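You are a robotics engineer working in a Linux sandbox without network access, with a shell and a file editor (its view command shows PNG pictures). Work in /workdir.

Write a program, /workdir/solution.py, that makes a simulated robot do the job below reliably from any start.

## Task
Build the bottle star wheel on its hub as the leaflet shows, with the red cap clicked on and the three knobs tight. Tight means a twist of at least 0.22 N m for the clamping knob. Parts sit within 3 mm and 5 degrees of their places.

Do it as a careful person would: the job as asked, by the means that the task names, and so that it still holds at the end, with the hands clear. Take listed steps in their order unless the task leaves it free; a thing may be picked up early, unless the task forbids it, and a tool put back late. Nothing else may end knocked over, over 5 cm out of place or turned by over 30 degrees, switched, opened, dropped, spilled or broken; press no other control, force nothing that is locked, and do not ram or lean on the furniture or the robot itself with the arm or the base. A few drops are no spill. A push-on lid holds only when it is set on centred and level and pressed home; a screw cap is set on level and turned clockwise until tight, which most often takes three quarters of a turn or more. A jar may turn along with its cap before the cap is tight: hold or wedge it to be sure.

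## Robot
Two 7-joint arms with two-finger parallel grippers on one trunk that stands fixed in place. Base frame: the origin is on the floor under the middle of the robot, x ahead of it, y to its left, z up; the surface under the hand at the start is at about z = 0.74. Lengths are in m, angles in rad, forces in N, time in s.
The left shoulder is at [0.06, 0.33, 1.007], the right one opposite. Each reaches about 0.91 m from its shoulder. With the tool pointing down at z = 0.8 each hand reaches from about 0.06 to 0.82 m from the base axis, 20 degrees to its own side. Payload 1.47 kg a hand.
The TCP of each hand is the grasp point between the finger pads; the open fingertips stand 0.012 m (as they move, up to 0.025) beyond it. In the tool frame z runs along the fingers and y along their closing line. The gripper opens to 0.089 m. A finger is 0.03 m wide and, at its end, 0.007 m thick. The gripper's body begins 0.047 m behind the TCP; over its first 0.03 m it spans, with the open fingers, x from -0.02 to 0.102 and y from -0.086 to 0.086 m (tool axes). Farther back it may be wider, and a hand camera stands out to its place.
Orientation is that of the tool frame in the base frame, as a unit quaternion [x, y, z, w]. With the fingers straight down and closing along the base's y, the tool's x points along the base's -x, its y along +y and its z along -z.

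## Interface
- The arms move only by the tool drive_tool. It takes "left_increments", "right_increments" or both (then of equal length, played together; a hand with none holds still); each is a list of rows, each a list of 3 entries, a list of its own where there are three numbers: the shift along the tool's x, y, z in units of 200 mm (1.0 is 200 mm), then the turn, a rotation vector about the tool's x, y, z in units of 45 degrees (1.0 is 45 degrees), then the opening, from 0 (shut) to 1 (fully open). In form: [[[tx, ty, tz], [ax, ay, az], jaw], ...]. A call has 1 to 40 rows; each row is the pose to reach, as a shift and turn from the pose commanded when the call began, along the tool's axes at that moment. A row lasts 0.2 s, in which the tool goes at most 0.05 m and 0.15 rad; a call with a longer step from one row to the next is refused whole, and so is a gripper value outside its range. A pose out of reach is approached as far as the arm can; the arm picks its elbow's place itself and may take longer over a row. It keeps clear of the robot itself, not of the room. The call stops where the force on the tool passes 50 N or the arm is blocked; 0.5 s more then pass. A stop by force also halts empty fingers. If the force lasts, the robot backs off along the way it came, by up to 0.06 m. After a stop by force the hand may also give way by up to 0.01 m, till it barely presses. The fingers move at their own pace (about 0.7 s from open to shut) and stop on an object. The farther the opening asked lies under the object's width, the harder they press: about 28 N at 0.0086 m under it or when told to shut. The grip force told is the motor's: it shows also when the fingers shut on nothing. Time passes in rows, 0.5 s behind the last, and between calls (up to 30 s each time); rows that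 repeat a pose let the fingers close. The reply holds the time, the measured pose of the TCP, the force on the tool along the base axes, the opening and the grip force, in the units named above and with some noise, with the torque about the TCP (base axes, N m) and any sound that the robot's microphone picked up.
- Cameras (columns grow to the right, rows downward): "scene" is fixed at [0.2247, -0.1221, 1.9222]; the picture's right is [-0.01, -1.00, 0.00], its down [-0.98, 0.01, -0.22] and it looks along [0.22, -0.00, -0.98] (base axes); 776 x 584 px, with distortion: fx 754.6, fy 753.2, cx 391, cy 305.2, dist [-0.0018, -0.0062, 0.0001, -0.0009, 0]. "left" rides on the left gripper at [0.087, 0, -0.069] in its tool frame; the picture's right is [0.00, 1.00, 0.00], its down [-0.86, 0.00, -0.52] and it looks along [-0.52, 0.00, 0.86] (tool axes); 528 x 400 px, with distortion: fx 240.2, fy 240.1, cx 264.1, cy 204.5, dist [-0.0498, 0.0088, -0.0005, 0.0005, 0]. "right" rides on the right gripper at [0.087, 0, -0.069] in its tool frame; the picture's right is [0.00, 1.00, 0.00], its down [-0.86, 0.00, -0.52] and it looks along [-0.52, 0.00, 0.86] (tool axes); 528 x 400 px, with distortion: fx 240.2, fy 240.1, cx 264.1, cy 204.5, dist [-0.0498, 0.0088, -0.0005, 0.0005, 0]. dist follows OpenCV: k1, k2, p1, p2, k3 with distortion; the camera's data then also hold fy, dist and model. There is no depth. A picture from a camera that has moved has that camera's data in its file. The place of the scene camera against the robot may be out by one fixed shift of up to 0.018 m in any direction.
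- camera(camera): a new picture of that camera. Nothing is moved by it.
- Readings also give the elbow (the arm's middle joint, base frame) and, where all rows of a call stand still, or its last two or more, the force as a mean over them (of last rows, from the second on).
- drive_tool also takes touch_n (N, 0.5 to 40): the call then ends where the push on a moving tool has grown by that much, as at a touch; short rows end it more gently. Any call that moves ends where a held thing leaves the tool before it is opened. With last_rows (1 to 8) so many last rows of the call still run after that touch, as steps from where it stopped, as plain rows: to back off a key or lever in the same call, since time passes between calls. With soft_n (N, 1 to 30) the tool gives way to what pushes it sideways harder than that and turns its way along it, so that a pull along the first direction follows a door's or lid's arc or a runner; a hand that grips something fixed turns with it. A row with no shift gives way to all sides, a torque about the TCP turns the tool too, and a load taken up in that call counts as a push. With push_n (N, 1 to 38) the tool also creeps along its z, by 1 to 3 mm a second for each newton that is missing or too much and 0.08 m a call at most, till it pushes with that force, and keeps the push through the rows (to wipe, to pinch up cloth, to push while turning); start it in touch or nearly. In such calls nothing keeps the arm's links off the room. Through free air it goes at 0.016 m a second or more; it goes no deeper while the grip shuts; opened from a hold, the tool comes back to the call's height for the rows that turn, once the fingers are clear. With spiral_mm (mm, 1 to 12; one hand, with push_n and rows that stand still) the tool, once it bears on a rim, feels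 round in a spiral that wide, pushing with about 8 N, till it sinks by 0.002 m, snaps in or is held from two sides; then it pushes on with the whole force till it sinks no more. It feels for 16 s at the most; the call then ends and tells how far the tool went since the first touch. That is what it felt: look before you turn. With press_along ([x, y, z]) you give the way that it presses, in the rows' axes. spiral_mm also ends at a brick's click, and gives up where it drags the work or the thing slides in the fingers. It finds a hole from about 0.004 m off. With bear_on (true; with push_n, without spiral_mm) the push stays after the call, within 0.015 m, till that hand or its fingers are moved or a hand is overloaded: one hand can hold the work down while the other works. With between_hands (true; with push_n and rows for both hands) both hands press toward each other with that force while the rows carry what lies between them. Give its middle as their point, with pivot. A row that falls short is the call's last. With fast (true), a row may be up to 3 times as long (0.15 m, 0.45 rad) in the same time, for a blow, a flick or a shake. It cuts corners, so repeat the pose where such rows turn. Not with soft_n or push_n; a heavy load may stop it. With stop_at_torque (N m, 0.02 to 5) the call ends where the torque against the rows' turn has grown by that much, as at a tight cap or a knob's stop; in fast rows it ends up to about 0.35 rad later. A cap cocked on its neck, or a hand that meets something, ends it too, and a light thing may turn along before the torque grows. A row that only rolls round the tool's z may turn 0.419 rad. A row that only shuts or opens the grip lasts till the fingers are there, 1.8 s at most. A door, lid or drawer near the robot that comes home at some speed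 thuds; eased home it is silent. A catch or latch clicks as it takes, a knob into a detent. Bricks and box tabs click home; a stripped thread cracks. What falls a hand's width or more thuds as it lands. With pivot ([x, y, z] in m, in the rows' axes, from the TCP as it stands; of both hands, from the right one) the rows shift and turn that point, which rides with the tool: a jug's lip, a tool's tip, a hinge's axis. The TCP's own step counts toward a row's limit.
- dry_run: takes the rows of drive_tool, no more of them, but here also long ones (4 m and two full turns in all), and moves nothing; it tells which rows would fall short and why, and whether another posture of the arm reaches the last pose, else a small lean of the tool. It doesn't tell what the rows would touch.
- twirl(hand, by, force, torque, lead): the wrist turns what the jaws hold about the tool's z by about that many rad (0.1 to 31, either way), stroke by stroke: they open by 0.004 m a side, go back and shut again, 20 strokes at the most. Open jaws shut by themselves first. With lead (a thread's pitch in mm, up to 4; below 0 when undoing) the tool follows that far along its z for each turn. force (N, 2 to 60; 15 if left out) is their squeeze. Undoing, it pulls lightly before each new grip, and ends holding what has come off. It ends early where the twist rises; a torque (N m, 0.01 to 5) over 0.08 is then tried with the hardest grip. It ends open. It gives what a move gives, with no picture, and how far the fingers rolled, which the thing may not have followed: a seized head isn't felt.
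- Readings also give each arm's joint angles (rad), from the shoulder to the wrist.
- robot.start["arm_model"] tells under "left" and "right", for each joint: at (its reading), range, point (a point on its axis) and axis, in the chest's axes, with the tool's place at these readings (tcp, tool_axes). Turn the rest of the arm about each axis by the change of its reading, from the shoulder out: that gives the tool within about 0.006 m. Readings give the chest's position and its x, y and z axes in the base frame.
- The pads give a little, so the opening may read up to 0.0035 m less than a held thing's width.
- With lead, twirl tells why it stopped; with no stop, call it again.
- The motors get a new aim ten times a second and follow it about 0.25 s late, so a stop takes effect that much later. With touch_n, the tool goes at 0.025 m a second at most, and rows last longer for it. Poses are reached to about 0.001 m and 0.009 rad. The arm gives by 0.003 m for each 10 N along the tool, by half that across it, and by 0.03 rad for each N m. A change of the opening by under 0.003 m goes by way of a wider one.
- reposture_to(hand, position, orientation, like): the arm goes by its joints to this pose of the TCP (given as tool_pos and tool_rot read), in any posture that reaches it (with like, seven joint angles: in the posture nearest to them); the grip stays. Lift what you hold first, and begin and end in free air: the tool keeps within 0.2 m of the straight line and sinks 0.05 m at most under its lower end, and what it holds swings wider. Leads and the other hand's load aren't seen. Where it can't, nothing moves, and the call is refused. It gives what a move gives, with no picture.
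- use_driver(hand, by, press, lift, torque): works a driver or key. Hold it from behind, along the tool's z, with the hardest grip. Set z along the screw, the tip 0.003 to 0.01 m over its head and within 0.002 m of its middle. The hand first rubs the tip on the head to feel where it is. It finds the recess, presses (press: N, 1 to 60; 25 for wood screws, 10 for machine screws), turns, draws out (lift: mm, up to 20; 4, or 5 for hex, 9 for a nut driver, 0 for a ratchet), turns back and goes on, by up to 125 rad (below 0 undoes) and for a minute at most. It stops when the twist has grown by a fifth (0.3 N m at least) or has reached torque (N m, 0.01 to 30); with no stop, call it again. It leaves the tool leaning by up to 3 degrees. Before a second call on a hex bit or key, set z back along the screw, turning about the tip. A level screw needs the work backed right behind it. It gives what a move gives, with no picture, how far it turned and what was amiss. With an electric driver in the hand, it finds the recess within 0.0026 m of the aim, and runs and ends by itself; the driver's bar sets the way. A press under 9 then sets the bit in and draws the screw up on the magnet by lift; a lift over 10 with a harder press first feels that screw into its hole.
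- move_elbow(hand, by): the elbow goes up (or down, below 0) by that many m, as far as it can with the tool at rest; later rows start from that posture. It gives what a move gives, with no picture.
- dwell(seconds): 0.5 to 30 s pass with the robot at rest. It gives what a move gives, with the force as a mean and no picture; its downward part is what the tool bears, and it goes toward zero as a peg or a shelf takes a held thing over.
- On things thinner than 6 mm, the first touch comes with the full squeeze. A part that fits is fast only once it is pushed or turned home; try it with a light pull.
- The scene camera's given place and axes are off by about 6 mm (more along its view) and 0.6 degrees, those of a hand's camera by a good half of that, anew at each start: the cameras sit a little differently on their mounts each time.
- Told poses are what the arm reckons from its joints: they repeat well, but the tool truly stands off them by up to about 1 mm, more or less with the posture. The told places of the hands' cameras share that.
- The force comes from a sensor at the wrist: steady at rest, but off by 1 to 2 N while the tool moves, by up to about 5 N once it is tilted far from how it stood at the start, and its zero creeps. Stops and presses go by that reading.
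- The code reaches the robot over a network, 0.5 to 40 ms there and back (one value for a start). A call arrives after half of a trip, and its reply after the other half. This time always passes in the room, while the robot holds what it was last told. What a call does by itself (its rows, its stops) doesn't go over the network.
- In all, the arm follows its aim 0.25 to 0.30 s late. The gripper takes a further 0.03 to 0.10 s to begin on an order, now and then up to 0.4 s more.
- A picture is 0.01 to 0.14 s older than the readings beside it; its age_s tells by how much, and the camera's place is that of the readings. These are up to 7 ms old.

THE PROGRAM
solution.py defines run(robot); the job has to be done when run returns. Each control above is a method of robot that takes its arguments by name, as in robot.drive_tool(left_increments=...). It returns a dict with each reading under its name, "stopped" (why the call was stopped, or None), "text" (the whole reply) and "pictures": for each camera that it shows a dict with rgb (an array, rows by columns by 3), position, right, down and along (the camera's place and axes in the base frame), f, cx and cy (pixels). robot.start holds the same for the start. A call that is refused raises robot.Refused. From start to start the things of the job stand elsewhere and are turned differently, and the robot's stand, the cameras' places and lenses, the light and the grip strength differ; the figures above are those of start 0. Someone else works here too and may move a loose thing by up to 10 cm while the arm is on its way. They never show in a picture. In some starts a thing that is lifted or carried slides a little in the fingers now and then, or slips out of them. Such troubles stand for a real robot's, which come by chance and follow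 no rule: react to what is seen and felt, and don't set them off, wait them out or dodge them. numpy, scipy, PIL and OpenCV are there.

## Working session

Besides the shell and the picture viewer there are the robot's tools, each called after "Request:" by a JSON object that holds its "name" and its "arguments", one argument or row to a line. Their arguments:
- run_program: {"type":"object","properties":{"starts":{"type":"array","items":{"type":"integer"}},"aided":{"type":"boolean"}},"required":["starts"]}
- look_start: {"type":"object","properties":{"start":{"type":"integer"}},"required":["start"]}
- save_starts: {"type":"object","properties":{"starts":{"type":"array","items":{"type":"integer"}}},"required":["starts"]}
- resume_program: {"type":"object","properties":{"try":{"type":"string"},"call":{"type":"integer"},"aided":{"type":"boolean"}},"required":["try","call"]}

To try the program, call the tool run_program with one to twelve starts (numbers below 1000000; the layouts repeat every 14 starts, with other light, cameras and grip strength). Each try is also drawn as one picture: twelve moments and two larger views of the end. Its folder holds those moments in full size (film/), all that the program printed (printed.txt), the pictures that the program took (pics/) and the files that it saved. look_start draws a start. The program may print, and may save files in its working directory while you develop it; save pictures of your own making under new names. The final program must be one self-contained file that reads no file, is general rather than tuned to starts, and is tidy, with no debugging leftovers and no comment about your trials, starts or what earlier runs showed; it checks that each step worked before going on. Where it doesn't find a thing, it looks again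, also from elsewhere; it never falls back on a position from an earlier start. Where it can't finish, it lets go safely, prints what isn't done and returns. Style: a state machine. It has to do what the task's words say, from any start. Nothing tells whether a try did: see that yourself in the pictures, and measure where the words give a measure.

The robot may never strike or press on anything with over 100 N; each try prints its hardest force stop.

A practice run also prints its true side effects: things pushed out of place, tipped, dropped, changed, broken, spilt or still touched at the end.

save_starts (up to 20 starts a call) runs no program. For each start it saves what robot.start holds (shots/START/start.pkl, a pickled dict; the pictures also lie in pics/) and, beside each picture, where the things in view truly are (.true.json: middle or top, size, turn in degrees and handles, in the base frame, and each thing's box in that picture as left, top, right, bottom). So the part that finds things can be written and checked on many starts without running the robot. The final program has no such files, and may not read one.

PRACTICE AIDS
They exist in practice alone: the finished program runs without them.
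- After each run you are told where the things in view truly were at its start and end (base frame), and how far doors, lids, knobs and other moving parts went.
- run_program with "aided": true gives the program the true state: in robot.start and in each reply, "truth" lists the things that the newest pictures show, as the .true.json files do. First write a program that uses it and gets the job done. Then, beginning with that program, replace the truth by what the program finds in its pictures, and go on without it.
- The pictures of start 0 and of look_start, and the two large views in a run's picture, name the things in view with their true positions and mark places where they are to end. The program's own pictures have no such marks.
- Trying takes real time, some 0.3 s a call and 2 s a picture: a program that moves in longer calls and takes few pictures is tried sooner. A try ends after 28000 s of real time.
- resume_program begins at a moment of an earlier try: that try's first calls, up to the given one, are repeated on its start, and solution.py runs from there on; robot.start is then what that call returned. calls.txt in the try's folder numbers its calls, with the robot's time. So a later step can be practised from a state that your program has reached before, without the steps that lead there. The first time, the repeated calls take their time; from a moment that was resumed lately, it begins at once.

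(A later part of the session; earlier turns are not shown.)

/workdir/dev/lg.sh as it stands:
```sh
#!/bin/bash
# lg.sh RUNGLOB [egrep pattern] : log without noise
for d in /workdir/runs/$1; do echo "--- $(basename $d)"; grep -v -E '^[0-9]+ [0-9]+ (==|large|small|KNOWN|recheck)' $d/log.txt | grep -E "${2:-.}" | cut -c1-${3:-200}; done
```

```bash
cd /workdir; cat dev/src/50_build.py
```

```text
# ---------------------------------------------------------------- the state machine

MOST_SETBACKS = 10     # since a part was last fitted
MOST_MOVES = 30        # likewise
MOST_SURVEYS = 10
PAD_MIDDLE = frame((0, 0, 0.018))     # where the fingers squeeze a part, along the tool's axes
KNOB_TORQUE = 0.35     # N m, safely over the 0.22 that count as tight
KNOB_PITCH = 1.5       # mm


def grip_doubt(tool, pose, spreads):
    """A prior for a held thing, from spreads along and about the tool's axes in mm and degrees."""
    back, lever = tool[:3, :3].T, (tool @ PAD_MIDDLE - pose)[:3, 3]
    link = np.block([[back, back @ np.cross(lever, np.eye(3))], [np.zeros((3, 3)), back]])
    return link.T @ np.diag(1 / (np.array(spreads) * ([MM] * 3 + [DEG] * 3)) ** 2) @ link


class Builder:
    """Each state is a method that does one step, checks it and returns the next state."""

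    def __init__(self, robot):
        self.bench = Bench(robot)
        self.plan = self.load = self.source = None     # the move in hand, the part held, and where it lay
        self.surveys = self.setbacks = self.moves = 0

    @property
    def arm(self):
        return self.bench.arms[0]

    def run(self, state):
        while state:
            try:
                DEV.note("==", state.__name__)  #dev
                state = state()
            except Exception as trouble:
                DEV.note("TROUBLE", trouble, "" if isinstance(trouble, Trouble) else _tb.format_exc())  #dev
                print(f"Setback: {trouble}.")
                self.setbacks += 1
                state = self.recover

    # -- finding and choosing

    def survey(self):
        if self.surveys == MOST_SURVEYS:
            return self.finish
        self.surveys += 1
        self.bench.survey(self.surveys - 1)
        return self.examine

    def examine(self):
        """A close look at each part that is doubtful or not upright, and wherever a missing one may be."""
        bench = self.bench
        for thing in [thing for thing in bench.things if thing.loose and thing.shape in SMALL]:
            if thing in bench.things and (thing.merit < SURE or lean(thing.pose) > 12 * DEG):
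                DEV.note("examine", thing.shape.name, thing.pose, thing.merit)  #dev
                bench.find_again(thing)
        for spot in bench.unsure[:6]:
            if bench.missing(SMALL):
                DEV.note("examine spot", spot, [s.name for s in bench.missing(SMALL)])  #dev
                bench.inspect(np.r_[spot, TABLE_Z])
        DEV.things("KNOWN", bench.things)  #dev
        return self.survey if bench.missing(PARTS) and self.surveys == 1 else self.choose

    def choose(self):
        bench, self.plan = self.bench, None
        DEV.snapshot(self)  #dev
        seats, self.moves = bench.seats(), self.moves + 1
        if not seats or self.moves > MOST_MOVES or len(bench.fitted) >= STOP_AFTER:
            return self.finish
        parts = [thing for thing in bench.things if thing.loose and thing.shape is seats[0].shape]
        if not parts:
            return self.survey
        for thing, seat in product(parts, seats):
            if seat.bears(thing) and thing.merit > SURE and thing.shape not in (CAP, KNOB):
                return self.fitted(thing, seat)
        self.plan = bench.planner(self.setbacks).next_move(seats)
        DEV.note("PLAN", self.plan.arm.hand, self.plan.thing.shape.name, self.plan.thing.pose, "->", self.plan.goal, "seat" if self.plan.seat else "table", "w", self.plan.width * 1e3, "droop", self.plan.droop / DEG, "tool", self.plan.thing.pose @ self.plan.hold, "tilt", np.degrees(np.arcsin((self.plan.thing.pose @ self.plan.hold)[2, 0])))  #dev
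        return self.approach

    def fitted(self, thing, seat):
        self.bench.count_as_fitted(thing, seat)
        self.plan, self.setbacks, self.moves = None, 0, 0
        return self.uncover if thing.shape is PLATE and self.source is not None else self.choose

    def uncover(self):
        """A star plate may have hidden the riser that it lay on."""
        if self.bench.missing([RISER, RISER]):
            self.bench.inspect(self.source[:3, 3], large=[RISER, RISER])
        return self.choose

    # -- taking a part

    def approach(self):
        """Goes over the part and makes sure of its place."""
        bench, plan = self.bench, self.plan
        arm, thing = plan.arm, plan.thing
        bench.use(arm)
        arm.jaw = (plan.opening + 0.03) / FULL_OPEN
        beside, *across = plan.lookout
        bench.travel(arm, beside, then=across + line(across[-1], thing.pose @ plan.hold, 0.02, 0.1) + plan.way)
        views, others = [arm.look()], bench.others(thing)
        if arm.drive(across + across[-1:]):
            raise Trouble(f"the hand met something over the {thing.shape.name}")
        views.append(arm.look())
        fits = [fit(thing.shape, thing.pose @ about("z", turn * DEG), views, others, doubt(3, 0.7, 5), (8, 4, 2))
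                for turn in (range(-30, 30, 10) if thing.shape is DISC else [0])]
        pose = max(fits, key=lambda entry: entry[1])[0]
        score, change = merit(thing.shape, pose, views[1:], others), twist_to(thing.pose, pose)
        DEV.note("  seen", change * 1e3, score, np.array([entry[1] for entry in fits]))  #dev
        if score < 0.33:
            raise Trouble(f"the {thing.shape.name} is not where it was")
        thing.pose = pose
        lack = bench.room(thing).lack(apply(pose @ plan.hold, hand_points(plan.opening)), 0)
        as_planned = np.linalg.norm(change[:3]) < 0.005 and abs(change[5]) < 15 * DEG and lack < 2 * MM
        return self.grip if as_planned else self.choose

    def grip(self):
        plan, arm = self.plan, self.arm
        grip = plan.thing.pose @ plan.hold
        way = way_out(grip)
        arm.slide(shifted(grip, way * (arm.aim[2, 3] - grip[2, 3]) / way[2]), 0.01, rest=1, jaw=plan.opening)
        stopped = arm.slide(grip, 0.005, rest=1, touch_n=6)
        if plan.thing.shape is WASHER and plan.hold[2, 3] > fingertip(plan.width) and not stopped:
            arm.slide(shifted(grip, -UP * 0.006), 0.001, touch_n=3)     # it lies flat: down to what it lies on
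        if stopped and arm.pose[2, 3] > grip[2, 3] + 1.5 * MM:
            DEV.feel("  blocked", arm, stopped)  #dev
            raise Trouble(f"the fingers met something on the way down to the {plan.thing.shape.name}")
        arm.set_jaws(0)
        DEV.feel("  gripped", arm, stopped)  #dev
        if not -0.005 < arm.opening - plan.width < 0.0045:
            raise Trouble(f"the fingers did not close on the {plan.thing.shape.name} as they should")
        landed = inverse(grip) @ arm.pose
        plan.hold = plan.hold @ frame(landed[:3, 3] * (1, 0, 1))
        self.load, self.source, self.bench.rig.heard = plan.thing, plan.thing.pose, ""
        if plan.thing.shape in (CAP, KNOB) and plan.seat and plan.seat.bears(plan.thing, plan.seat.entry):
            return self.press_cap if plan.thing.shape is CAP else self.screw_knob
        return self.tip_plate if plan.thing.shape is PLATE else self.lift

    def lift(self):
        plan, arm = self.plan, self.arm
        self.carry(line(arm.aim, shifted(arm.aim, UP * 0.03), 0.008, 0.1))
        self.measure_hold(arm.look(), (0.6, 0.5, 0.6, 0.4, 1.2, 0.7))
        return self.align if plan.seat else self.set_down

    def carry(self, path, **options):
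        stopped = self.arm.drive(path + path[-1:], **options)
        if stopped:
            DEV.feel("  carry", self.arm, stopped)  #dev
            raise Trouble(f"the {self.load.shape.name} was held up or lost on its way")

    def measure_hold(self, view, spreads=(0.3, 0.3, 0.4, 0.2, 0.5, 0.4)):
        """Finds how the part sits in the fingers; it may have slid or turned there."""
        plan, shape = self.plan, self.load.shape
        if self.arm.opening < plan.width - 0.006:
            raise Trouble(f"the {shape.name} slipped out of the fingers")
        held = inverse(plan.hold)
        guesses = [(view.tool @ held, spreads, 0.1)]
        guesses += [(shifted(view.tool @ PAD_MIDDLE @ about("y", turn * DEG) @ inverse(PAD_MIDDLE) @ held, -UP * drop * MM),
                     (2, 0.5, 4, 0.5, 10, 1.5), 0) for drop, turn in product((0, 6), (0, -15, 15))]
        found = []
        for guess, widths, bonus in guesses:
            pose, score = fit(shape, guess, [view], (), grip_doubt(view.tool, guess, widths), (6, 3, 2))
            found.append((score + bonus, pose))
            if found[0][0] > 0.72:
                break
        score, pose = max(found, key=lambda entry: entry[0])
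        DEV.note("  hold", twist_to(held, inverse(view.tool) @ pose) * 1e3, np.array([entry[0] for entry in found]))  #dev
        if score < 0.3:
            raise Trouble(f"the {shape.name} does not show in the fingers")
        self.load.pose, plan.hold = pose, inverse(pose) @ view.tool

    # -- setting a part down on the table

    def set_down(self):
        bench, plan, arm, thing = self.bench, self.plan, self.arm, self.load
        above = shifted(plan.goal, UP * 0.02) @ plan.hold
        bench.travel(arm, above, plan.points(), thing, then=[plan.goal @ plan.hold])
        with suppress(Trouble):
            self.measure_hold(arm.look())
        arm.slide(shifted(plan.goal, UP * 0.008) @ plan.hold, 0.01)
        stopped = arm.slide(shifted(plan.goal, -UP * 0.01) @ plan.hold, 0.002, touch_n=3)
        DEV.feel("  landed", arm, stopped)  #dev
        DEV.note("  above table", (arm.pose @ inverse(plan.hold))[2, 3] * 1e3 - plan.goal[2, 3] * 1e3)  #dev
        thing.moves += 1
        thing.pose = plan.goal
        if lean(thing.pose) > 12 * DEG:
            return self.look_again
        self.let_go()
        views, others = [arm.look()], bench.others(thing)
        pose = fit(thing.shape, thing.pose, views, others, doubt(3, 0.5, 15, 0.7), (8, 4, 2))[0]
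        score = merit(thing.shape, pose, views, others)
        DEV.note("  set down", twist_to(thing.pose, pose) * 1e3, score)  #dev
        if score < SURE:
            return self.look_again
        thing.pose = pose
        return self.choose

    def let_go(self):
        """Opens the fingers, and rises until they are clear of everything."""
        arm, self.load = self.arm, None
        arm.set_jaws(max(self.plan.opening, arm.opening))
        lack = self.bench.room().lack(apply(arm.aim, hand_points(self.plan.opening + 0.03)), 8)
        arm.slide(shifted(arm.aim, UP * max(lack + 0.012, 0.035)), 0.012)
        arm.drive([arm.aim] * 2, jaw=self.plan.opening + 0.03)

    # -- fitting a small part

    def align(self):
        """Brings the part over its seat."""
        bench, plan, arm = self.bench, self.plan, self.arm
        above = shifted(plan.goal, UP * (plan.seat.entry - plan.seat.drop + 0.008)) @ plan.hold
        bench.travel(arm, above, plan.points(), self.load, then=line(above, plan.goal @ plan.hold, 0.02, 0.1))
        return self.insert

    def insert(self):
        """Measures the part and its seat in one picture, and lowers it; if it sticks, feels its way."""
        bench, plan, arm, shape = self.bench, self.plan, self.arm, self.load.shape
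        depth = plan.seat.entry - plan.seat.drop
        for attempt in range(4):
            view = arm.look()
            self.measure_hold(view)
            correction = bench.correction([view], self.load)
            entry, goal = (correction @ shifted(plan.goal, UP * rise) @ plan.hold for rise in (depth + 0.003, 0))
            arm.settle(entry)
            stopped = arm.slide(shifted(arm.aim, (goal - entry)[:3, 3]), 0.004, rest=1, touch_n=8)
            DEV.feel("  inserted", arm, stopped)  #dev
            DEV.note("  short", twist_to(goal, arm.pose) * 1e3)  #dev
            allowed = {CAP: 0.007, KNOB: 0.009}.get(shape, 0.002)
            if arm.pose[2, 3] - goal[2, 3] > allowed and shape is not WASHER:
                if arm.pose[2, 3] - goal[2, 3] < depth - 0.006:
                    arm.push(18, 8, soft_n=3)
                elif attempt:
                    arm.push(10, 2, spiral_mm=3)
                DEV.note("  short", twist_to(goal, arm.pose) * 1e3)  #dev
            seated = arm.pose[2, 3] - goal[2, 3] < allowed + 0.001
            if seated and shape is WASHER:
                self.measure_hold(arm.look())
                seated = lean(self.load.pose) < 8 * DEG and self.load.pose[2, 3] < plan.goal[2, 3] + 0.005
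            if seated:
                return {CAP: self.press_cap, KNOB: self.screw_knob}.get(shape, self.release)
            self.carry(line(arm.aim, shifted(arm.aim, UP * (entry[2, 3] + 0.005 - arm.aim[2, 3])), 0.006, 0.1))
        raise Trouble(f"the {shape.name} does not go onto its seat")

    def release(self):
        self.plan.thing.pose = frame(self.plan.seat.pose[:3, 3], self.plan.goal[:3, :3])
        self.let_go()
        return self.check

    def press_cap(self):
        """Presses the cap until it clicks; if no click is heard, a light pull tells whether it is fast."""
        arm = self.arm
        for newtons in (25, 35):
            arm.push(newtons, 8)
            if any(sound in self.bench.rig.heard for sound in ("snap", "click")):
                return self.release
        if arm.slide(shifted(arm.aim, UP * 0.005), 0.001, touch_n=5):
            return self.release
        raise Trouble("the red cap did not click on")

    def screw_knob(self):
        """Turns the knob till it is tight and down on its seat; if it binds higher up, backs it off."""
        plan, arm, seat = self.plan, self.arm, self.plan.seat.pose[:3, 3]
        plan.thing.pose, self.load, by = shifted(plan.goal, UP * 0.005), None, 10.4
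        for _ in range(12):
            stopped = self.bench.rig.call("twirl", hand=arm.hand, by=by, force=20, torque=KNOB_TORQUE, lead=np.copysign(KNOB_PITCH, by))
            DEV.feel("  twirled", arm, stopped)  #dev
            arm.aim, by = arm.pose, 10.4
            arm.drive([arm.aim] * 2, jaw=plan.width + 0.018)
            top = tool_down(seat + UP * KNOB.height, heading(arm.pose) + np.pi)
            if "rose to the torque" in (stopped or ""):
                if self.feel_down_to(top) < 0.003:
                    self.let_go()
                    return self.fitted(plan.thing, plan.seat)
                by = -2 * np.pi
            arm.settle(shifted(top, UP * (fingertip(plan.width) - 0.0055)), 0.6 * MM)
        raise Trouble("the knob does not come tight on its seat")

    def feel_down_to(self, top):
        """How much higher than this pose the shut fingertips meet something."""
        arm, opening, touch = self.arm, self.arm.opening, shifted(top, UP * fingertip(0))
        arm.slide(shifted(touch, UP * 0.016), 0.008, rest=1)
        arm.set_jaws(0)
        stopped = arm.slide(shifted(touch, -UP * 0.004), 0.0015, touch_n=4)
        height = arm.pose[2, 3] - touch[2, 3]
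        DEV.feel("  felt top %.1f" % (height * 1e3), arm, stopped)  #dev
        arm.slide(shifted(touch, UP * 0.016), 0.008, rest=1)
        arm.set_jaws(opening)
        return height

    def check(self):
        """Sees that the part sits on its seat."""
        bench, thing = self.bench, self.plan.thing
        views, others = [self.arm.look()], bench.others(thing)
        for closer in (False, True):
            views = bench.views_round(thing.middle) if closer else views
            expected = bench.correction(views, thing) @ thing.pose
            pose = fit(thing.shape, expected, views, others, doubt(0.7, 1, 10, 2), (5, 3, 2))[0]
            score, error = merit(thing.shape, pose, views, others), twist_to(expected, pose)
            DEV.note("  CHECK", thing.shape.name, error * 1e3, score)  #dev
            if score > 0.33 and np.linalg.norm(error[:3]) < 0.0025 and np.linalg.norm(error[3:5]) < 4 * DEG:
                return self.fitted(thing, self.plan.seat)
        raise Trouble(f"the {thing.shape.name} does not sit on its seat")

    # -- fitting a star plate

    def measure_swivel(self, view, swivels):
        """Finds how the plate sits in the fingers; gives how far it has swivelled there, if that shows."""
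        plan = self.plan
        if self.arm.opening < 0.015:
            raise Trouble("the star plate slipped out of the fingers")
        found = []
        for swivel in swivels:
            guess = view.tool @ inverse(plan.hold) @ drooped(swivel * DEG)
            found.append(fit(PLATE, guess, [view], (), grip_doubt(view.tool, guess, (4, 1, 4, 1, 8, 2)), (24, 12, 6, 3, 2)))
            if found[-1][1] > 0.55:
                break
        pose, score = max(found, key=lambda entry: entry[1])
        hold = inverse(pose) @ view.tool
        swivel = turn_of((hold @ inverse(plan.hold))[:3, :3])[1]
        DEV.note("  swivel", swivel / DEG, twist_to(plan.hold, drooped(swivel) @ hold) * 1e3, np.array([entry[1] for entry in found]), "op", self.arm.opening * 1e3)  #dev
        if score < 0.3:
            return None
        self.load.pose, plan.hold = pose, drooped(swivel) @ hold
        return swivel

    def on_stud_tops(self):
        return shifted(self.plan.goal, UP * (TABLE_Z + STUD_TOP - self.plan.goal[2, 3]))

    def tip_plate(self):
        self.carry(tipping(self.bench.room(self.load), self.source, self.plan.hold, self.plan.droop))
        self.measure_swivel(self.arm.look(), range(0, int(85 - self.plan.droop / DEG), 8))
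        return self.level_plate

    def level_plate(self):
        bench, plan, arm = self.bench, self.plan, self.arm
        down = levelling(self.on_stud_tops(), plan.hold, plan.droop, 60 * DEG - plan.droop)
        bench.travel(arm, down[0], hanging_points(plan.hold, plan.droop), self.load, 0, down, 0.6)
        swivel = self.measure_swivel(arm.look(), range(0, int(85 - plan.droop / DEG), 8))
        swivel = max(60 * DEG - plan.droop, 0 if swivel is None else swivel + 5 * DEG)
        self.carry(levelling(self.on_stud_tops(), plan.hold, plan.droop, swivel), touch_n=12)
        return self.lower_plate

    def lower_plate(self):
        plan, arm = self.plan, self.arm
        for attempt in range(4):
            if self.measure_swivel(arm.look(), (0, 4, -4, 8)) is None:
                raise Trouble("the star plate does not show in the fingers")
            entry, goal = shifted(self.on_stud_tops(), UP * MM) @ plan.hold, plan.goal @ plan.hold
            arm.settle(entry)
            stopped = arm.slide(shifted(arm.aim, (goal - entry)[:3, 3]), 0.004, rest=1, touch_n=12)
            DEV.feel("  lowered", arm, stopped)  #dev
            DEV.note("  short", twist_to(goal, arm.pose) * 1e3)  #dev
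            if arm.pose[2, 3] < (goal[2, 3] + 0.005 if attempt < 2 else entry[2, 3] - 0.016):
                return self.release
            self.carry(line(arm.aim, shifted(arm.aim, UP * (entry[2, 3] - arm.aim[2, 3])), 0.004, 0.1))
        raise Trouble("the star plate does not go onto the studs")

    # -- setbacks and the end

    def recover(self):
        """Frees the hand, and goes on with a new look at the part that was being handled."""
        if self.load:
            with suppress(Trouble):
                self.arm.set_jaws(0)
            if self.arm.opening > 0.002:
                return self.put_back
            self.load.pose, self.load = self.arm.pose @ inverse(self.plan.hold), None
        if self.setbacks > MOST_SETBACKS:
            return self.finish
        return self.look_again if self.plan else self.survey

    def put_back(self):
        """Returns the part to where it lay; a second time, or a plate on the studs, it lowers it in place."""
        bench, plan, arm, thing = self.bench, self.plan, self.arm, self.load
        source, self.source = self.source, None
        thing.pose = arm.pose @ inverse(plan.hold)
        if source is not None and thing.shape is not PLATE:
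            plan.goal, plan.seat = source, None
            return self.set_down
        if source is not None and not plan.seat.bears(thing, plan.seat.entry + 0.01):
            way = tipping(bench.room(thing), source, plan.hold, plan.droop)[::-1] + [source @ plan.hold]
            bench.travel(arm, way[0], hanging_points(plan.hold, plan.droop), thing, 0, way, 0.6)
            arm.drive(way + way[-1:], touch_n=12)
        else:
            self.load = None
            arm.slide(shifted(arm.aim, UP * (TABLE_Z - arm.aim[2, 3])), 0.005, touch_n=5)
        thing.pose = arm.pose @ inverse(plan.hold)
        return self.look_again

    def look_again(self):
        """Looks for the part round where it was last, and then over the whole table."""
        thing, fell = self.plan.thing, self.plan.thing.middle[2] > TABLE_Z + 0.06
        self.let_go()
        self.plan = None
        self.bench.find_again(thing)
        lost = self.bench.missing([thing.shape] * PARTS.count(thing.shape))
        return self.survey if lost or fell and thing.shape is PLATE else self.choose

    def finish(self):
        """Takes the hands out of the way, and tells how things stand."""
        bench = self.bench
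        with suppress(Trouble):
            if self.plan:
                self.let_go()
        for arm in bench.arms:
            with suppress(Trouble):
                bench.park(arm)
        left = Counter(shape.name for shape in PARTS) - Counter(thing.shape.name for thing in bench.fitted)
        print("Not fitted: " + ", ".join(f"{count} x {name}" for name, count in left.items()) if left else "The star wheel is built.")


def run(robot):
    builder = Builder(robot)
    builder.run(builder.survey)
```

```bash
cd /workdir; cat dev/devhooks.py; cat dev/mk.sh; cat dev/simplan.py; cat dev/rv.py; cat dev/ld.py; cat dev/ed.py
```

```text
# ---- dev hooks (not in the final program)
import pickle as _pickle, time as _time, base64 as _b64, zlib as _zlib, traceback as _tb
np.set_printoptions(precision=2, suppress=True, linewidth=220)
def _show(T): return np.r_[T[:3, 3] * 1000, np.degrees([heading(T), lean(T)])].round(1)
class _Dev:
    calls = 0; clock = 0; log = None; t0 = _time.time()
    def fmt(self, a):
        if isinstance(a, np.ndarray) and a.shape == (4, 4): return ' '.join(str(_show(a)).split())
        if isinstance(a, np.ndarray): return ' '.join(str(a).split())
        if isinstance(a, (float, np.floating)): return '%.3g' % a
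        return str(a)
    def note(self, *a):
        if self.log is None: self.log = open('log.txt', 'w')
        self.log.write('%d %.0f ' % (self.calls, self.clock) + ' '.join(self.fmt(x) for x in a) + '\n'); self.log.flush()
    def things(self, tag, things):
        for t in things: self.note(tag, t.shape.name, t.pose, t.merit)
    def called(self, rig, control, arm=None):
        self.calls += 1
        if arm:
            with open('views.txt', 'a') as f: f.write(' '.join(map(str, [self.calls, arm.opening, *arm.offset, *arm.joints])) + '\n')
        if control != 'camera':
            r = rig.readings; self.clock = r['clock']
            extra = [l[:400] for l in r['text'].split('\n') if l.strip() and 'joints allow' not in l and not l.startswith(('left_', 'right_', 'clock', 'chest', 'stopped in'))]
            if extra: self.note('    TEXT', control, extra, [k for k in r if 'joints allow' not in k and not k.startswith(('left_', 'right_', 'clock', 'chest', 'stopped', 'text', 'pictures'))])
    def feel(self, tag, arm, why=None):
        self.note(tag, arm.pose[:3, 3] * 1e3, 'F', arm.reading('contact_force'), 'Tq', arm.reading('wrist_torque'), 'op %.1f' % (arm.opening * 1e3), arm.reading('grasp_force'), why and why[:90])
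    def snapshot(self, b):
        be = b.bench; idx = lambda t: be.things.index(t)
        s = dict(things=[(t.shape.name, t.pose, t.loose, t.merit, t.moves) for t in be.things], fitted=[idx(t) for t in be.fitted], wall=np.packbits(be.wall), top=np.packbits(be.top),
                 mounts=dict(be.rig.mounts), arms=[(a.hand, a.aim, a.jaw, a.offset) for a in be.arms], calls=self.calls, unsure=be.unsure,
                 start={k: be.rig.robot.start[k] for k in ('arm_model', 'chest position', 'chest axes')}, extra={k: v for k, v in vars(b).items() if isinstance(v, (int, float, bool))})
        _pickle.dump(s, open('state_%04d.pkl' % self.calls, 'wb'))
    def restore(self, robot, blob):
        s = _pickle.loads(_zlib.decompress(_b64.b64decode(blob)))
        for k, v in s['start'].items(): robot.start[k] = v
        b = Builder(robot); be = b.bench; shapes = {x.name: x for x in LARGE + SMALL}
        for n, p, l, m, mv in s['things']:
            be.things.append(Thing(shapes[n], p, l, m)); be.things[-1].moves = mv; be.things[-1].pose = p
        be.fitted += [be.things[i] for i in s['fitted']]
        un = lambda x: np.unpackbits(x)[:be.wall.size].reshape(be.wall.shape) > 0
        be.wall, be.top, be.unsure = un(s['wall']), un(s['top']), s['unsure']
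        be.ready = True; be.rig.mounts.update(s['mounts']); by = {a.hand: a for a in be.arms}
        be.arms[:] = [by[a[0]] for a in s['arms']]
        for h, aim, jaw, off in s['arms']: by[h].aim, by[h].jaw, by[h].offset = aim, jaw, off
        vars(b).update(s['extra']); self.calls = s['calls']
        return b
DEV = _Dev()
#!/bin/bash
# mk.sh [STOP_AFTER] [state.pkl] : dev build.  mk.sh final : build without dev lines
cd /workdir
if [ "$1" = final ]; then cat dev/src/*.py | grep -v '#dev$' | sed 's/ or len(bench.fitted) >= STOP_AFTER//' > solution.py
else
cat dev/src/*.py dev/devhooks.py > solution.py
echo "STOP_AFTER = ${1:-99}; MOST_SETBACKS = ${TROUBLES:-4}; MOST_SURVEYS = ${SURVEYS:-3}" >> solution.py
python3 - "$2" "$3" >> solution.py <<'PY'
import sys,zlib,base64
blob=base64.b64encode(zlib.compress(open(sys.argv[1],'rb').read())).decode() if sys.argv[1] else None
print(f'BLOB = {blob!r}')
if sys.argv[2]: print(open(sys.argv[2]).read())
else: print('''
def run(robot):
    b = DEV.restore(robot, BLOB) if BLOB else Builder(robot)
    try: b.run(b.choose if BLOB else b.survey)
    except Exception:
        DEV.note("CRASH", _tb.format_exc()); print("CRASH", _tb.format_exc()[-600:])
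    print("fitted", len(b.bench.fitted), "real %.0f cpu %.0f" % (_time.time() - DEV.t0, _time.process_time()))
''')
PY
fi
python3 -m py_compile solution.py && echo built $(wc -l < solution.py)
_n=__name__; __name__='x'; exec(open('/workdir/dev/replay.py').read()); __name__=_n
class FakeRobot:
    def __init__(s,L): s.start=pickle.load(open(f'/workdir/shots/{L}/start.pkl','rb'))
def bench_of(L):
    f=[f for f in glob.glob('/workdir/dev/cache/r_*.pkl') if int(f[-6:-4])%14==L][0]; T,top,wall=pickle.load(open(f,'rb'))
    b=Bench(FakeRobot(L)); b.things=[Thing(SHAPES[n],p,l,m) for n,p,l,m in T]; b.top,b.wall=top,wall; return b
tl=lambda T:'%.0f'%np.degrees(np.arctan2(T[2,0],-T[2,2]))
def simulate(L,b=None,stop=None):
    b=b or bench_of(L); out=[]; T0=time.time()
    while len(out)<45:
        seats=b.seats()
        if not seats or seats[0].shape is stop: break
        if not any(t.loose and t.shape is seats[0].shape for t in b.things): out.append('MISSING '+seats[0].shape.name); break
        t0=time.time()
        try: plan=b.planner(0).next_move(seats)
        except Trouble as e: out.append('FAIL '+str(e)+str([show(t.pose).round() for t in b.things if t.loose and t.shape is seats[0].shape])); break
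        t=plan.thing; b.arms.sort(key=lambda a:a is not plan.arm)
        d=f'{plan.arm.hand[0].upper()}:{t.shape.name.split()[-1]}'
        if t.shape is PLATE:
            d+='(D%.0f psi%.0f%s)'%(plan.droop/DEG,heading(plan.goal)/DEG,' out' if plan.hold[0,0]>0 else '')
            if lean(t.pose)<2*DEG and t.pose[2,3]>0.752 and b.missing([RISER]*2): b.things.append(Thing(RISER,upright((*t.pose[:2,3],TABLE_Z))))
        elif not plan.seat: d+='[%.0f>%.0f w%.0f tilt %s>%s %s to %s]'%(lean(t.pose)/DEG,lean(plan.goal)/DEG,plan.width/MM,tl(t.pose@plan.hold),tl(plan.goal@plan.hold),(t.middle[:2]*100).round().astype(int),(plan.goal[:2,3]*100).round().astype(int))
        elif t.shape is PAD: d+='%.0f'%(plan.width/MM)
        if time.time()-t0>4: d+='<%.0fs>'%(time.time()-t0)
        out.append(d)
        if plan.seat: t.pose=plan.goal; b.count_as_fitted(t,plan.seat)
        else: t.pose=plan.goal; t.moves+=1
    print(L," ".join(o for o in out if "(" in o or "FAIL" in o or "MISS" in o or "<" in o or '[' in o),len(out),'%.0fs'%(time.time()-T0),flush=True); return b
if __name__=='__main__':
  for L in map(int,sys.argv[1:]): simulate(L)
def state_bench(run,call=9999):
    import zlib,base64
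    R=Run(run); f=R.dir+'/state_%04d.pkl'%max(c for c in R.states if c<=call)
    return DEV.restore(FakeRobot(R.start%14),base64.b64encode(zlib.compress(open(f,'rb').read()))).bench
exec(open('/workdir/dev/ld.py').read())
SHAPES={x.name:x for x in LARGE+SMALL}
HUBS={0:(.53,-.15),3:(.53,-.15),4:(.53,-.15),1:(.53,-.25),2:(.53,-.05),7:(.53,-.05),10:(.53,-.05),5:(.58,0),6:(.58,-.2),13:(.58,-.2),8:(.58,-.05),9:(.53,0),11:(.48,-.1),12:(.63,-.15)}
class Run:
    def __init__(s,name):
        s.dir=glob.glob(f'/workdir/runs/{name}')[0]; s.start=int(s.dir.split('start')[-1]); s.hub=upright((*HUBS[s.start%14],0.74))
        fs=[f for f in glob.glob(s.dir+'/pics/*.png') if not f.split('/')[-1].startswith('000')]; fs.sort(key=lambda f:int(f.split('/')[-1].split('_')[0]))
        s.log=open(s.dir+'/log.txt').read().split('\n'); s.meta={}
        try:
            with open(s.dir+'/views.txt') as f: s.meta={int(l.split()[0]):np.array(l.split()[1:],float) for l in f}
        except OSError: pass
        calls=sorted(s.meta) or [int(l.split()[0]) for l in open(s.dir+'/calls.txt') if 'camera' in l]
        s.files=dict(zip(calls,fs[len(fs)-len(calls):])); s.mounts={h:CAMERA for h in HANDS}
        s.states=sorted(int(f[-8:-4]) for f in glob.glob(s.dir+'/state_*.pkl'))
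    def view(s,call,opening=0.0889):
        f=s.files[call]; p=json.load(open(f[:-4]+'.json')); p['rgb']=cv2.imread(f)[...,::-1]
        v=View(p,f[:-4].split('_')[-1],s.meta[call][0] if call in s.meta else opening,s.mounts,s.meta[call][1:4] if call in s.meta else 0); v.call=call; return v
    def state(s,call):
        st=pickle.load(open(s.dir+'/state_%04d.pkl'%max(c for c in s.states if c<=call),'rb')); th=[]
        for n,p,l,m,mv in st['things']: th.append(Thing(SHAPES[n],p,l,m)); th[-1].pose=p
        st['T']=th; st['F']=[th[i] for i in st['fitted']]; return st
    def lines(s,word): return [(int(l.split()[0]),l) for l in s.log if word in l]
import glob,pickle,sys,time,json
for _f in sorted(glob.glob("/workdir/dev/src/*.py"))+["/workdir/dev/devhooks.py"]: exec(compile(open(_f).read(),_f,'exec'))
sys.path.insert(0,'/workdir/dev')
from mont import mont
np.set_printoptions(precision=2,suppress=True,linewidth=180)
def overlay(view,items,zoom=4,half=60,others=(),centre=None,flip=False):
    c=view.project(apply(items[0][1],items[0][0].middle)) if centre is None else np.array(centre)
    x0,y0=np.round(c-half).astype(int)
    im=cv2.warpAffine(view.rgb,np.array([[zoom,0,-x0*zoom],[0,zoom,-y0*zoom]],float),(int(2*half*zoom),int(2*half*zoom)),flags=cv2.INTER_CUBIC)
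    for sh,T in items:
        o=Outline(sh,T,view,others,2); r,w=o.match(T,1.5)
        for p,ww in zip(o.pixels,w):
            cv2.circle(im,tuple(np.round((p-[x0,y0])*zoom).astype(int)),1,(0,255,255) if ww>0.4 else (255,0,255),-1)
    return im[::-1,::-1] if flip else im
def show(T): return np.r_[T[:3,3]*1000,np.degrees([heading(T),lean(T)])]
def shots(run):
    out=[]
    for s in pickle.load(open(glob.glob(f'/workdir/runs/{run}*/shots.pkl')[0],'rb')):
        C=s['tool']@CAMERA
        v=View(dict(right=C[:3,0],down=C[:3,1],along=C[:3,2],position=C[:3,3],f=s['focal'][0],fy=s['focal'][1],cx=s['centre'][0],cy=s['centre'][1],dist=s['lens'],rgb=s['rgb']),s['hand'],s['opening'],{s['hand']:s['mount']})
        v.tag=s['tag']; out.append(v)
    return out
def rectify(v,x0,x1,y0,y1,z,mmpx=0.5,grid=0.01):
    xs=np.arange(x1,x0,-mmpx*MM); ys=np.arange(y1,y0,-mmpx*MM)
    P=np.stack(np.broadcast_arrays(xs[:,None],ys[None,:],z),-1); px=v.project(P).astype(np.float32)
    im=cv2.remap(v.rgb,px,None,cv2.INTER_CUBIC)
    if grid:
        for x in np.arange(np.ceil(x0/grid),x1/grid)*grid:
            for y in np.arange(np.ceil(y0/grid),y1/grid)*grid:
                big=abs(x/0.05-round(x/0.05))<1e-6 and abs(y/0.05-round(y/0.05))<1e-6
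                cv2.circle(im,(int(round((y1-y)/mmpx/MM)),int(round((x1-x)/mmpx/MM))),2 if big else 0,(0,255,255) if big else (0,0,255),-1)
    return im
H,S,V,F,A,P,B,U=['/workdir/dev/src/'+n+'.py' for n in '00_head 10_shapes 20_vision 25_finder 30_arm 40_plan 45_bench 50_build'.split()]
def sub(path, old, new):
    s=open(path).read()
    assert s.count(old)==1, (path, s.count(old), old[:60])
    open(path,'w').write(s.replace(old,new))
def between(path,a,b,new):
    s=open(path).read(); assert s.count(a)==1,(path,a,s.count(a)); i=s.index(a); j=s.index(b,i) if b else len(s)
    open(path,'w').write(s[:i]+new+s[j:])
```

```bash
cd /workdir; dev/lg.sh '021_start51' '.' 260 | grep -v 'TEXT reposture_to' | head -90
```

```text
--- 021_start51
7 15 reposture left [-1.14 0.71 0.73 1.33 -0.07 1.46 -2.05] [-0.44 0.06 0.01 1.67 0.39 1.6 -2.03]
68 90 reposture right [ 0.28 0.02 -0.17 2.49 0.24 0.39 -0.56] [ 0.42 -0.7 -0.02 2.56 -0.7 0.85 1.14]
74 100 calibrated right 6 0.829 [-3.43 -0.1 8.89 -8.67 -1.76 -4.69]
78 108 reposture right [ 0.08 0.33 0.57 1.91 -0.18 0.79 -0.14] [ 0.48 0.19 0. 1.46 0.11 1.63 -2.48]
82 115 hub seen right 3 [530.1 0. 739.6 -0. 0. ] [0.69 0.53 0.52 0.51]
89 133 reposture left [ 0.79 0.33 -0.77 1.93 0.07 1.02 -1.28] [-0.17 -0.34 0.01 2.12 0.17 1.15 -0.68]
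93 139 reposture left [-0.16 0.13 0. 2.38 0.36 0.43 -0.92] [ 0.07 -0.73 -0.01 2.62 -0.52 0.63 0.76]
99 150 calibrated left 6 0.283 [-0.48 1.81 -0.34 2.8 3.02 -0.19]
99 150 TROUBLE the left camera could not be set up 
101 155 reposture left [-1.41 0.88 0.71 1.14 -0.21 1. -0.89] [-0.87 0.28 0.01 1.41 0.43 1.53 -1.77]
127 180 reposture left [-0.66 0.53 -0.75 1.59 0.68 1.51 -2.44] [-1.23 -0.12 0.02 1.94 0.44 1.2 -1.35]
148 204 reposture right [ 0.45 -0.83 0.24 2.95 0.48 0.63 -0.56] [-0.08 -1.01 0. 2.58 0.37 1.33 -0.99]
156 213 reposture right [-0.24 -0.53 -0.67 2.59 0.14 1.04 -1.77] [-1.04 -0.34 0.01 2.09 0.41 1.54 -1.95]
172 246 reposture right [-0.1 0.05 0.2 2.49 0.23 0.37 -0.55] [ 0.41 -0.69 -0.02 2.55 -0.7 0.84 1.14]
178 256 calibrated right 6 0.82 [-3.48 -0.19 8.79 -9.03 -1.57 -4.19]
182 263 reposture right [ 0.06 0.34 0.59 1.91 -0.2 0.79 -0.14] [ 0.48 0.19 0. 1.46 0.11 1.63 -2.49]
186 271 hub seen right 3 [530.1 0.1 739.6 -0. 0.1] [0.68 0.52 0.51 0.5 ]
189 280 reposture left [-0.83 0.33 0.58 2.05 -0.24 0.83 1.1 ] [-0.12 -0.76 -0.01 2.66 -0.34 0.55 0.48]
193 288 reposture left [-2.14 -0.34 1.89 2.84 -0.27 -0.56 0.56] [-0.3 -0.29 0.01 2.08 0.19 1.17 -0.81]
204 312 calibrated left 6 0.819 [ 0.79 -2.66 -0.8 -1.36 -2.49 -1.94]
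208 321 reposture left [ 0. 0.36 0.65 1.91 -0.24 0.79 -0.11] [ 0.48 0.2 0. 1.46 0.11 1.63 -2.48]
212 328 hub seen left 3 [529.6 -0.1 740. -0.1 0.1] [0.69 0.51 0.51 0.52]
212 328 PLAN left knob [591.2 -98.6 739.9 31.8 0. ] -> [ 390. -158. 740. 1.8 0. ] table w 33 droop 0 tool [ 591.3 -98.6 788.4 -165. 180. ] tilt 0.0406
216 361   seen [-0.38 -0.14 -0.32 -8.49 9.08 7. ] 0.581 [0.58]
219 366   gripped [591.17 -98.01 788.48] F [-0.1 0.4 0.4] Tq [-0.09 -0.02 0. ] op 33.6 27.9 None
221 368   hold [-0.14 0.15 -0.09 1.07 -2.24 5.69] [0.76]
223 372   hold [ 0.1 -0.09 0. 2.01 3.81 2.85] [0.7 0.61 0.33 0.54 0.21 0.27 0.38]
225 374   landed [ 389.87 -158.11 788.68] F [-0.3 0.3 0.5] Tq [-0.08 -0.05 0. ] op 33.6 27.5 stopped in row 6 (left hand): the force on the tool changed by as much as was asked; the c
225 374   above table -0.14
229 378   set down [ 0.2 -0.19 -0.02 -1.39 9.64 7.04] 0.574
229 378 PLAN left knob [423.8 -57.6 740.1 54.4 0. ] -> [ 462. -176. 740. -5.6 0. ] table w 33 droop 0 tool [423.7 -57.6 788.6 -30. 180. ] tilt 0.0304
233 387   seen [ -0.16 -0.43 -0.19 -12.71 -10.26 12.04] 0.661 [0.67]
236 393   gripped [422.67 -57.71 788.48] F [0. 0.2 0.7] Tq [-0.09 0.01 0. ] op 33.9 28.0 None
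238 394   hold [ 0.65 -0.09 0.41 6.9 3.73 10.69] [0.77]
240 398   hold [-0.13 -0.01 0.04 2.21 -6.33 -1.24] [0.68 0.62 0.45 0.44 0.39 0.32 0.5 ]
242 402   landed [ 462.67 -175.71 788.58] F [ 0.3 -0.1 0.7] Tq [-0.04 -0.01 0. ] op 33.9 28.0 stopped in row 8 (left hand): the force on the tool changed by as much as was asked; the c
242 402   above table -0.381
246 405   set down [ -0.04 -0.76 0.24 -10.18 -4.73 7.36] 0.556
246 405 PLAN left pad [417.6 48.7 739.6 44.9 0. ] -> [390. 220. 740. 74.9 0. ] table w 25.4 droop 0 tool [421.8 53. 814.4 44.9 180. ] tilt 0.0129
250 413   seen [-0.1 -0.31 0.58 -6.3 1.93 2.62] 0.739 [0.66]
253 417   gripped [422.37 53.09 815.38] F [-0.1 0.4 0.8] Tq [-0.08 -0.01 0. ] op 25.9 27.6 None
255 419   hold [ 0.09 -0.22 0.37 1.86 -12.36 4.15] [0.79]
257 422   hold [ 0.06 -0.04 -0.01 0.21 0.29 1.07] [0.82]
259 425   landed [391.67 224.99 815.38] F [-0.3 0.5 1. ] Tq [-0.05 -0.03 -0.01] op 25.9 27.7 stopped in row 6 (left hand): the force on the tool changed by as much as was asked; the c
259 425   above table -0.303
263 428   set down [ -0.12 -0.29 0.17 -13.77 2.27 6.78] 0.754
263 428 PLAN right star plate [ 530.9 -267.9 757.9 34.3 0. ] -> [529.9 -0. 778.2 60. 0. ] seat w 28 droop 55 tool [ 622.6 -205.4 780.7 -145.7 180. ] tilt -0.0156
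263 428 reposture left [ 0.9 -0.26 -0.6 2.64 -0.24 0.73 1.8 ] [-0.8 -0.49 0. 2.18 0. 1.45 -1.59]
266 436 reposture right [-0.26 -0.37 -0.6 2.01 -0.21 1.45 -1.6 ] [ 0.3 0.04 0. 1.68 -0. 1.43 2.84]
272 448   seen [ 0.15 0.05 -0.2 3.09 -1.86 0.23] 0.715 [0.74]
275 453   gripped [ 622.83 -205.39 780.97] F [-0.3 1.2 -0.5] Tq [-0.17 -0.09 -0.02] op 28.2 28.2 None
276 456   carry [ 615.53 -211.19 891.17] F [-1. 0.4 -0.4] Tq [-0.04 -0.14 -0.05] op 0.0 23.1 stopped in row 12 (right hand): the held thing left the tool; the commanded pose is now th
276 456 TROUBLE the star plate was held up or lost on its way 
299 488 reposture left [-0.38 -0.21 0.77 2.49 0.13 0.38 0.11] [ 0.59 -0.32 -0.01 2.19 -0.22 0.88 0.51]
311 502 reposture left [-0.06 -0.61 0.2 2.72 -0.36 1.09 1.85] [-0.89 -0.84 0.01 2.49 0.4 1.29 -1.14]
330 526 reposture right [-0.48 -0.28 0.57 2.56 0.46 0.42 -0.46] [ 0.34 -0.48 -0. 2.33 -0.09 0.87 0.21]
344 541 reposture right [-0.23 -0.64 0.35 2.73 -0.26 1.06 1.77] [-0.89 -0.84 0.01 2.5 0.4 1.29 -1.14]
352 552 examine spacer [324.5 29.9 759.2 78.3 87.4] 0.45
358 594 examine spacer [324.8 -22.2 758.2 75.7 87.7] 0.428
364 609 PLAN right star plate [ 525.2 -260.7 758.2 92.7 9.5] -> [529.9 -0. 778.2 60. 0. ] seat w 28 droop 55 tool [ 516.2 -149.2 776.4 -87.3 170.5] tilt 2.22
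369 624   seen [-0.27 0.1 -0.39 3.31 -0.84 0.42] 0.712 [0.73]
372 629   gripped [ 515.83 -149.39 776.07] F [-0.7 0.2 -0.5] Tq [-0.03 -0.06 -0.01] op 28.2 28.1 None
374 635   swivel -0.311 [ 0.32 -0.13 0.1 2.61 -0. -1.25] [0.59] op 28.2
376 638   swivel -0.132 [-0.04 -0.07 0.02 2.22 -0. 1.19] [0.6] op 28.2
378 646   swivel 0.00945 [ 0.03 0.02 -0.09 -1.48 0. -0.84] [0.62] op 28.2
384 656   lowered [585.93 96.11 801.17] F [-0.3 0.1 -2.9] Tq [ 0.21 -0.17 0.01] op 28.2 27.8 None
384 656   short [ 0.3 0.09 0.39 1.53 3.57 -0.07]
388 659   wheel [ 0.63 0.1 0.05 -5.69 -5.27 1.95] 0.445
388 659   CHECK star plate [ 0.23 0.74 -0.17 4.06 -1.46 0.58] 0.681
388 659 PLAN left spacer [341.2 478.2 740. 2.4 0. ] -> [571.9 -0.1 787.5 -0. 0. ] seat w 20 droop 0 tool [341.2 478.2 783. -30. 180. ] tilt 0.0132
393 672   seen [ 0. -0.29 0.67 -0.73 0.34 59. ] 0.655 [0.68]
396 676   gripped [341.17 477.99 783.88] F [0.1 1. 0.8] Tq [-0.17 0.03 -0.01] op 19.2 27.5 None
398 678   hold [ 0.11 0.03 0.3 2.54 -14.69 -0.34] [0.79]
400 683   hold [ 0.05 -0.05 0.04 -1.58 -0.41 -0.07] [0.62 0.57 0.55 0.3 0.36 0.35 0.28]
400 683   wheel [ 0.32 0.32 -0.01 -0.42 -0.35 1.08] 0.823
405 691   inserted [571.37 0.19 831.58] F [ 3.5 -1.1 1.9] Tq [-0.19 -0.03 -0.01] op 18.2 27.8 None
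405 691   short [-0.1 -0.6 0.56 2.69 4.1 0.05]
409 696   wheel [ 0.15 0.39 0.02 0.96 0.27 -0.23] 0.807
409 696   CHECK spacer [ -0.15 -0.39 0.32 8.81 -12.94 172.15] 0.495
409 696 TROUBLE there is no way to fit a spacer 
```

```bash
cd /workdir; dev/lg.sh '021_start51' '.' 220 | grep -v 'TEXT reposture_to' | tail -n +91 | head -40; grep -E '^(212|364) [0-9]+ KNOWN' runs/021_start51/log.txt | cut -c1-110 | head -60; tail -30 runs/021_start51/printed.txt; ls runs/021_start51 | head -40
```

```text
212 328 KNOWN hub [529.9 -0. 740. -0. 0. ] 0.489
212 328 KNOWN star plate [ 530.9 -267.9 757.9 34.3 0. ] 0.843
212 328 KNOWN star plate [543.1 458.6 739.8 31.8 0. ] 0.827
212 328 KNOWN clamp disc [ 333.4 -397.1 740.1 32.5 0. ] 0.853
212 328 KNOWN rail [329.8 -15.1 740. -0. 0. ] 0.767
212 328 KNOWN tray [364.9 369.1 739.9 180. 0. ] 0.721
212 328 KNOWN riser [574.9 269.6 740. -0.9 0. ] 0.876
212 328 KNOWN pad [ 491.8 206.5 739.7 -119.9 0. ] 0.71
212 328 KNOWN pad [408.3 171.8 739.9 42.5 0. ] 0.733
212 328 KNOWN pad [ 395.5 557.5 739.8 -145.2 0. ] 0.748
212 328 KNOWN pad [417.6 48.7 739.6 44.9 0. ] 0.739
212 328 KNOWN pad [288.1 367.3 739.9 55. 0. ] 0.673
212 328 KNOWN pad [293.7 296. 739.9 -45.8 0. ] 0.694
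212 328 KNOWN red cap [ 419.8 -115. 739.7 -3.2 0. ] 0.885
212 328 KNOWN washer [329.8 29.7 758.3 6. 0. ] 0.721
212 328 KNOWN washer [329.7 -23.1 758.5 5.9 0. ] 0.704
212 328 KNOWN washer [329.9 82.8 758.5 2.3 0. ] 0.745
212 328 KNOWN spacer [341.2 478.1 740. 3.4 0. ] 0.769
212 328 KNOWN spacer [573.7 151.9 739.6 9.1 0. ] 0.725
212 328 KNOWN spacer [281. 175.2 740.1 2.4 0. ] 0.777
212 328 KNOWN knob [423.8 -57.6 740.1 54.4 0. ] 0.627
212 328 KNOWN knob [591.2 -98.6 739.9 31.8 0. ] 0.631
212 328 KNOWN knob [ 353.8 -124. 748. 47.6 0. ] 0.696
364 609 KNOWN hub [529.9 -0. 740. -0. 0. ] 0.489
364 609 KNOWN star plate [543.2 458.7 740.1 31.7 0. ] 0.843
364 609 KNOWN star plate [ 525.2 -260.7 758.2 33.3 9.5] 0.817
364 609 KNOWN clamp disc [ 333.7 -397.1 740.5 32.5 0. ] 0.848
364 609 KNOWN rail [329.9 -15.2 739.9 -0. 0. ] 0.776
364 609 KNOWN tray [ 364.9 369.3 740. -180. 0. ] 0.724
364 609 KNOWN riser [574.9 269.9 740. 0.3 0. ] 0.865
364 609 KNOWN riser [ 574.8 -270. 740. -2. 0. ] 0.611
364 609 KNOWN pad [ 491.9 206.7 739.8 -119.9 0.1] 0.766
364 609 KNOWN pad [408.3 172. 739.6 42.5 0. ] 0.682
364 609 KNOWN pad [ 395.7 557.4 739.6 -145.2 0. ] 0.717
364 609 KNOWN pad [389.9 220.4 739.7 74.4 0. ] 0.761
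364 609 KNOWN pad [288.3 367.5 740.1 55. 0. ] 0.695
364 609 KNOWN pad [293.7 296.1 739.9 -46.2 0. ] 0.665
364 609 KNOWN red cap [ 419.8 -114.9 739.6 -3.6 0. ] 0.906
364 609 KNOWN washer [329.8 30. 758.6 2.8 0. ] 0.662
364 609 KNOWN washer [329.8 -23. 758.6 -0.9 0. ] 0.666
364 609 KNOWN washer [329.9 82.7 759.1 9.4 0. ] 0.73
364 609 KNOWN spacer [341.2 478.2 740. 2.4 0. ] 0.78
364 609 KNOWN knob [ 461.8 -176.3 740.5 -5.4 0. ] 0.653
364 609 KNOWN knob [ 390.7 -158.2 740.5 1.7 0. ] 0.613
364 609 KNOWN knob [ 353.8 -123.5 748.5 47.4 0. ] 0.675
364 609 KNOWN spacer [325.6 29.8 759.1 102.2 93.8] 0.335
364 609 KNOWN spacer [325.9 -23. 760.4 91.2 90. ] 0.331
Setback: the left camera could not be set up.
Setback: the star plate was held up or lost on its way.
Setback: there is no way to fit a spacer.
Not fitted: 1 x star plate, 1 x clamp disc, 1 x red cap, 6 x pad, 2 x spacer, 3 x washer, 3 x knob
fitted 2 real 591 cpu 107
calls.txt
film
film.png
log.txt
pics
printed.txt
solution.py
state_0212.pkl
state_0229.pkl
state_0246.pkl
state_0263.pkl
state_0364.pkl
state_0388.pkl
state_0409.pkl
views.txt
```

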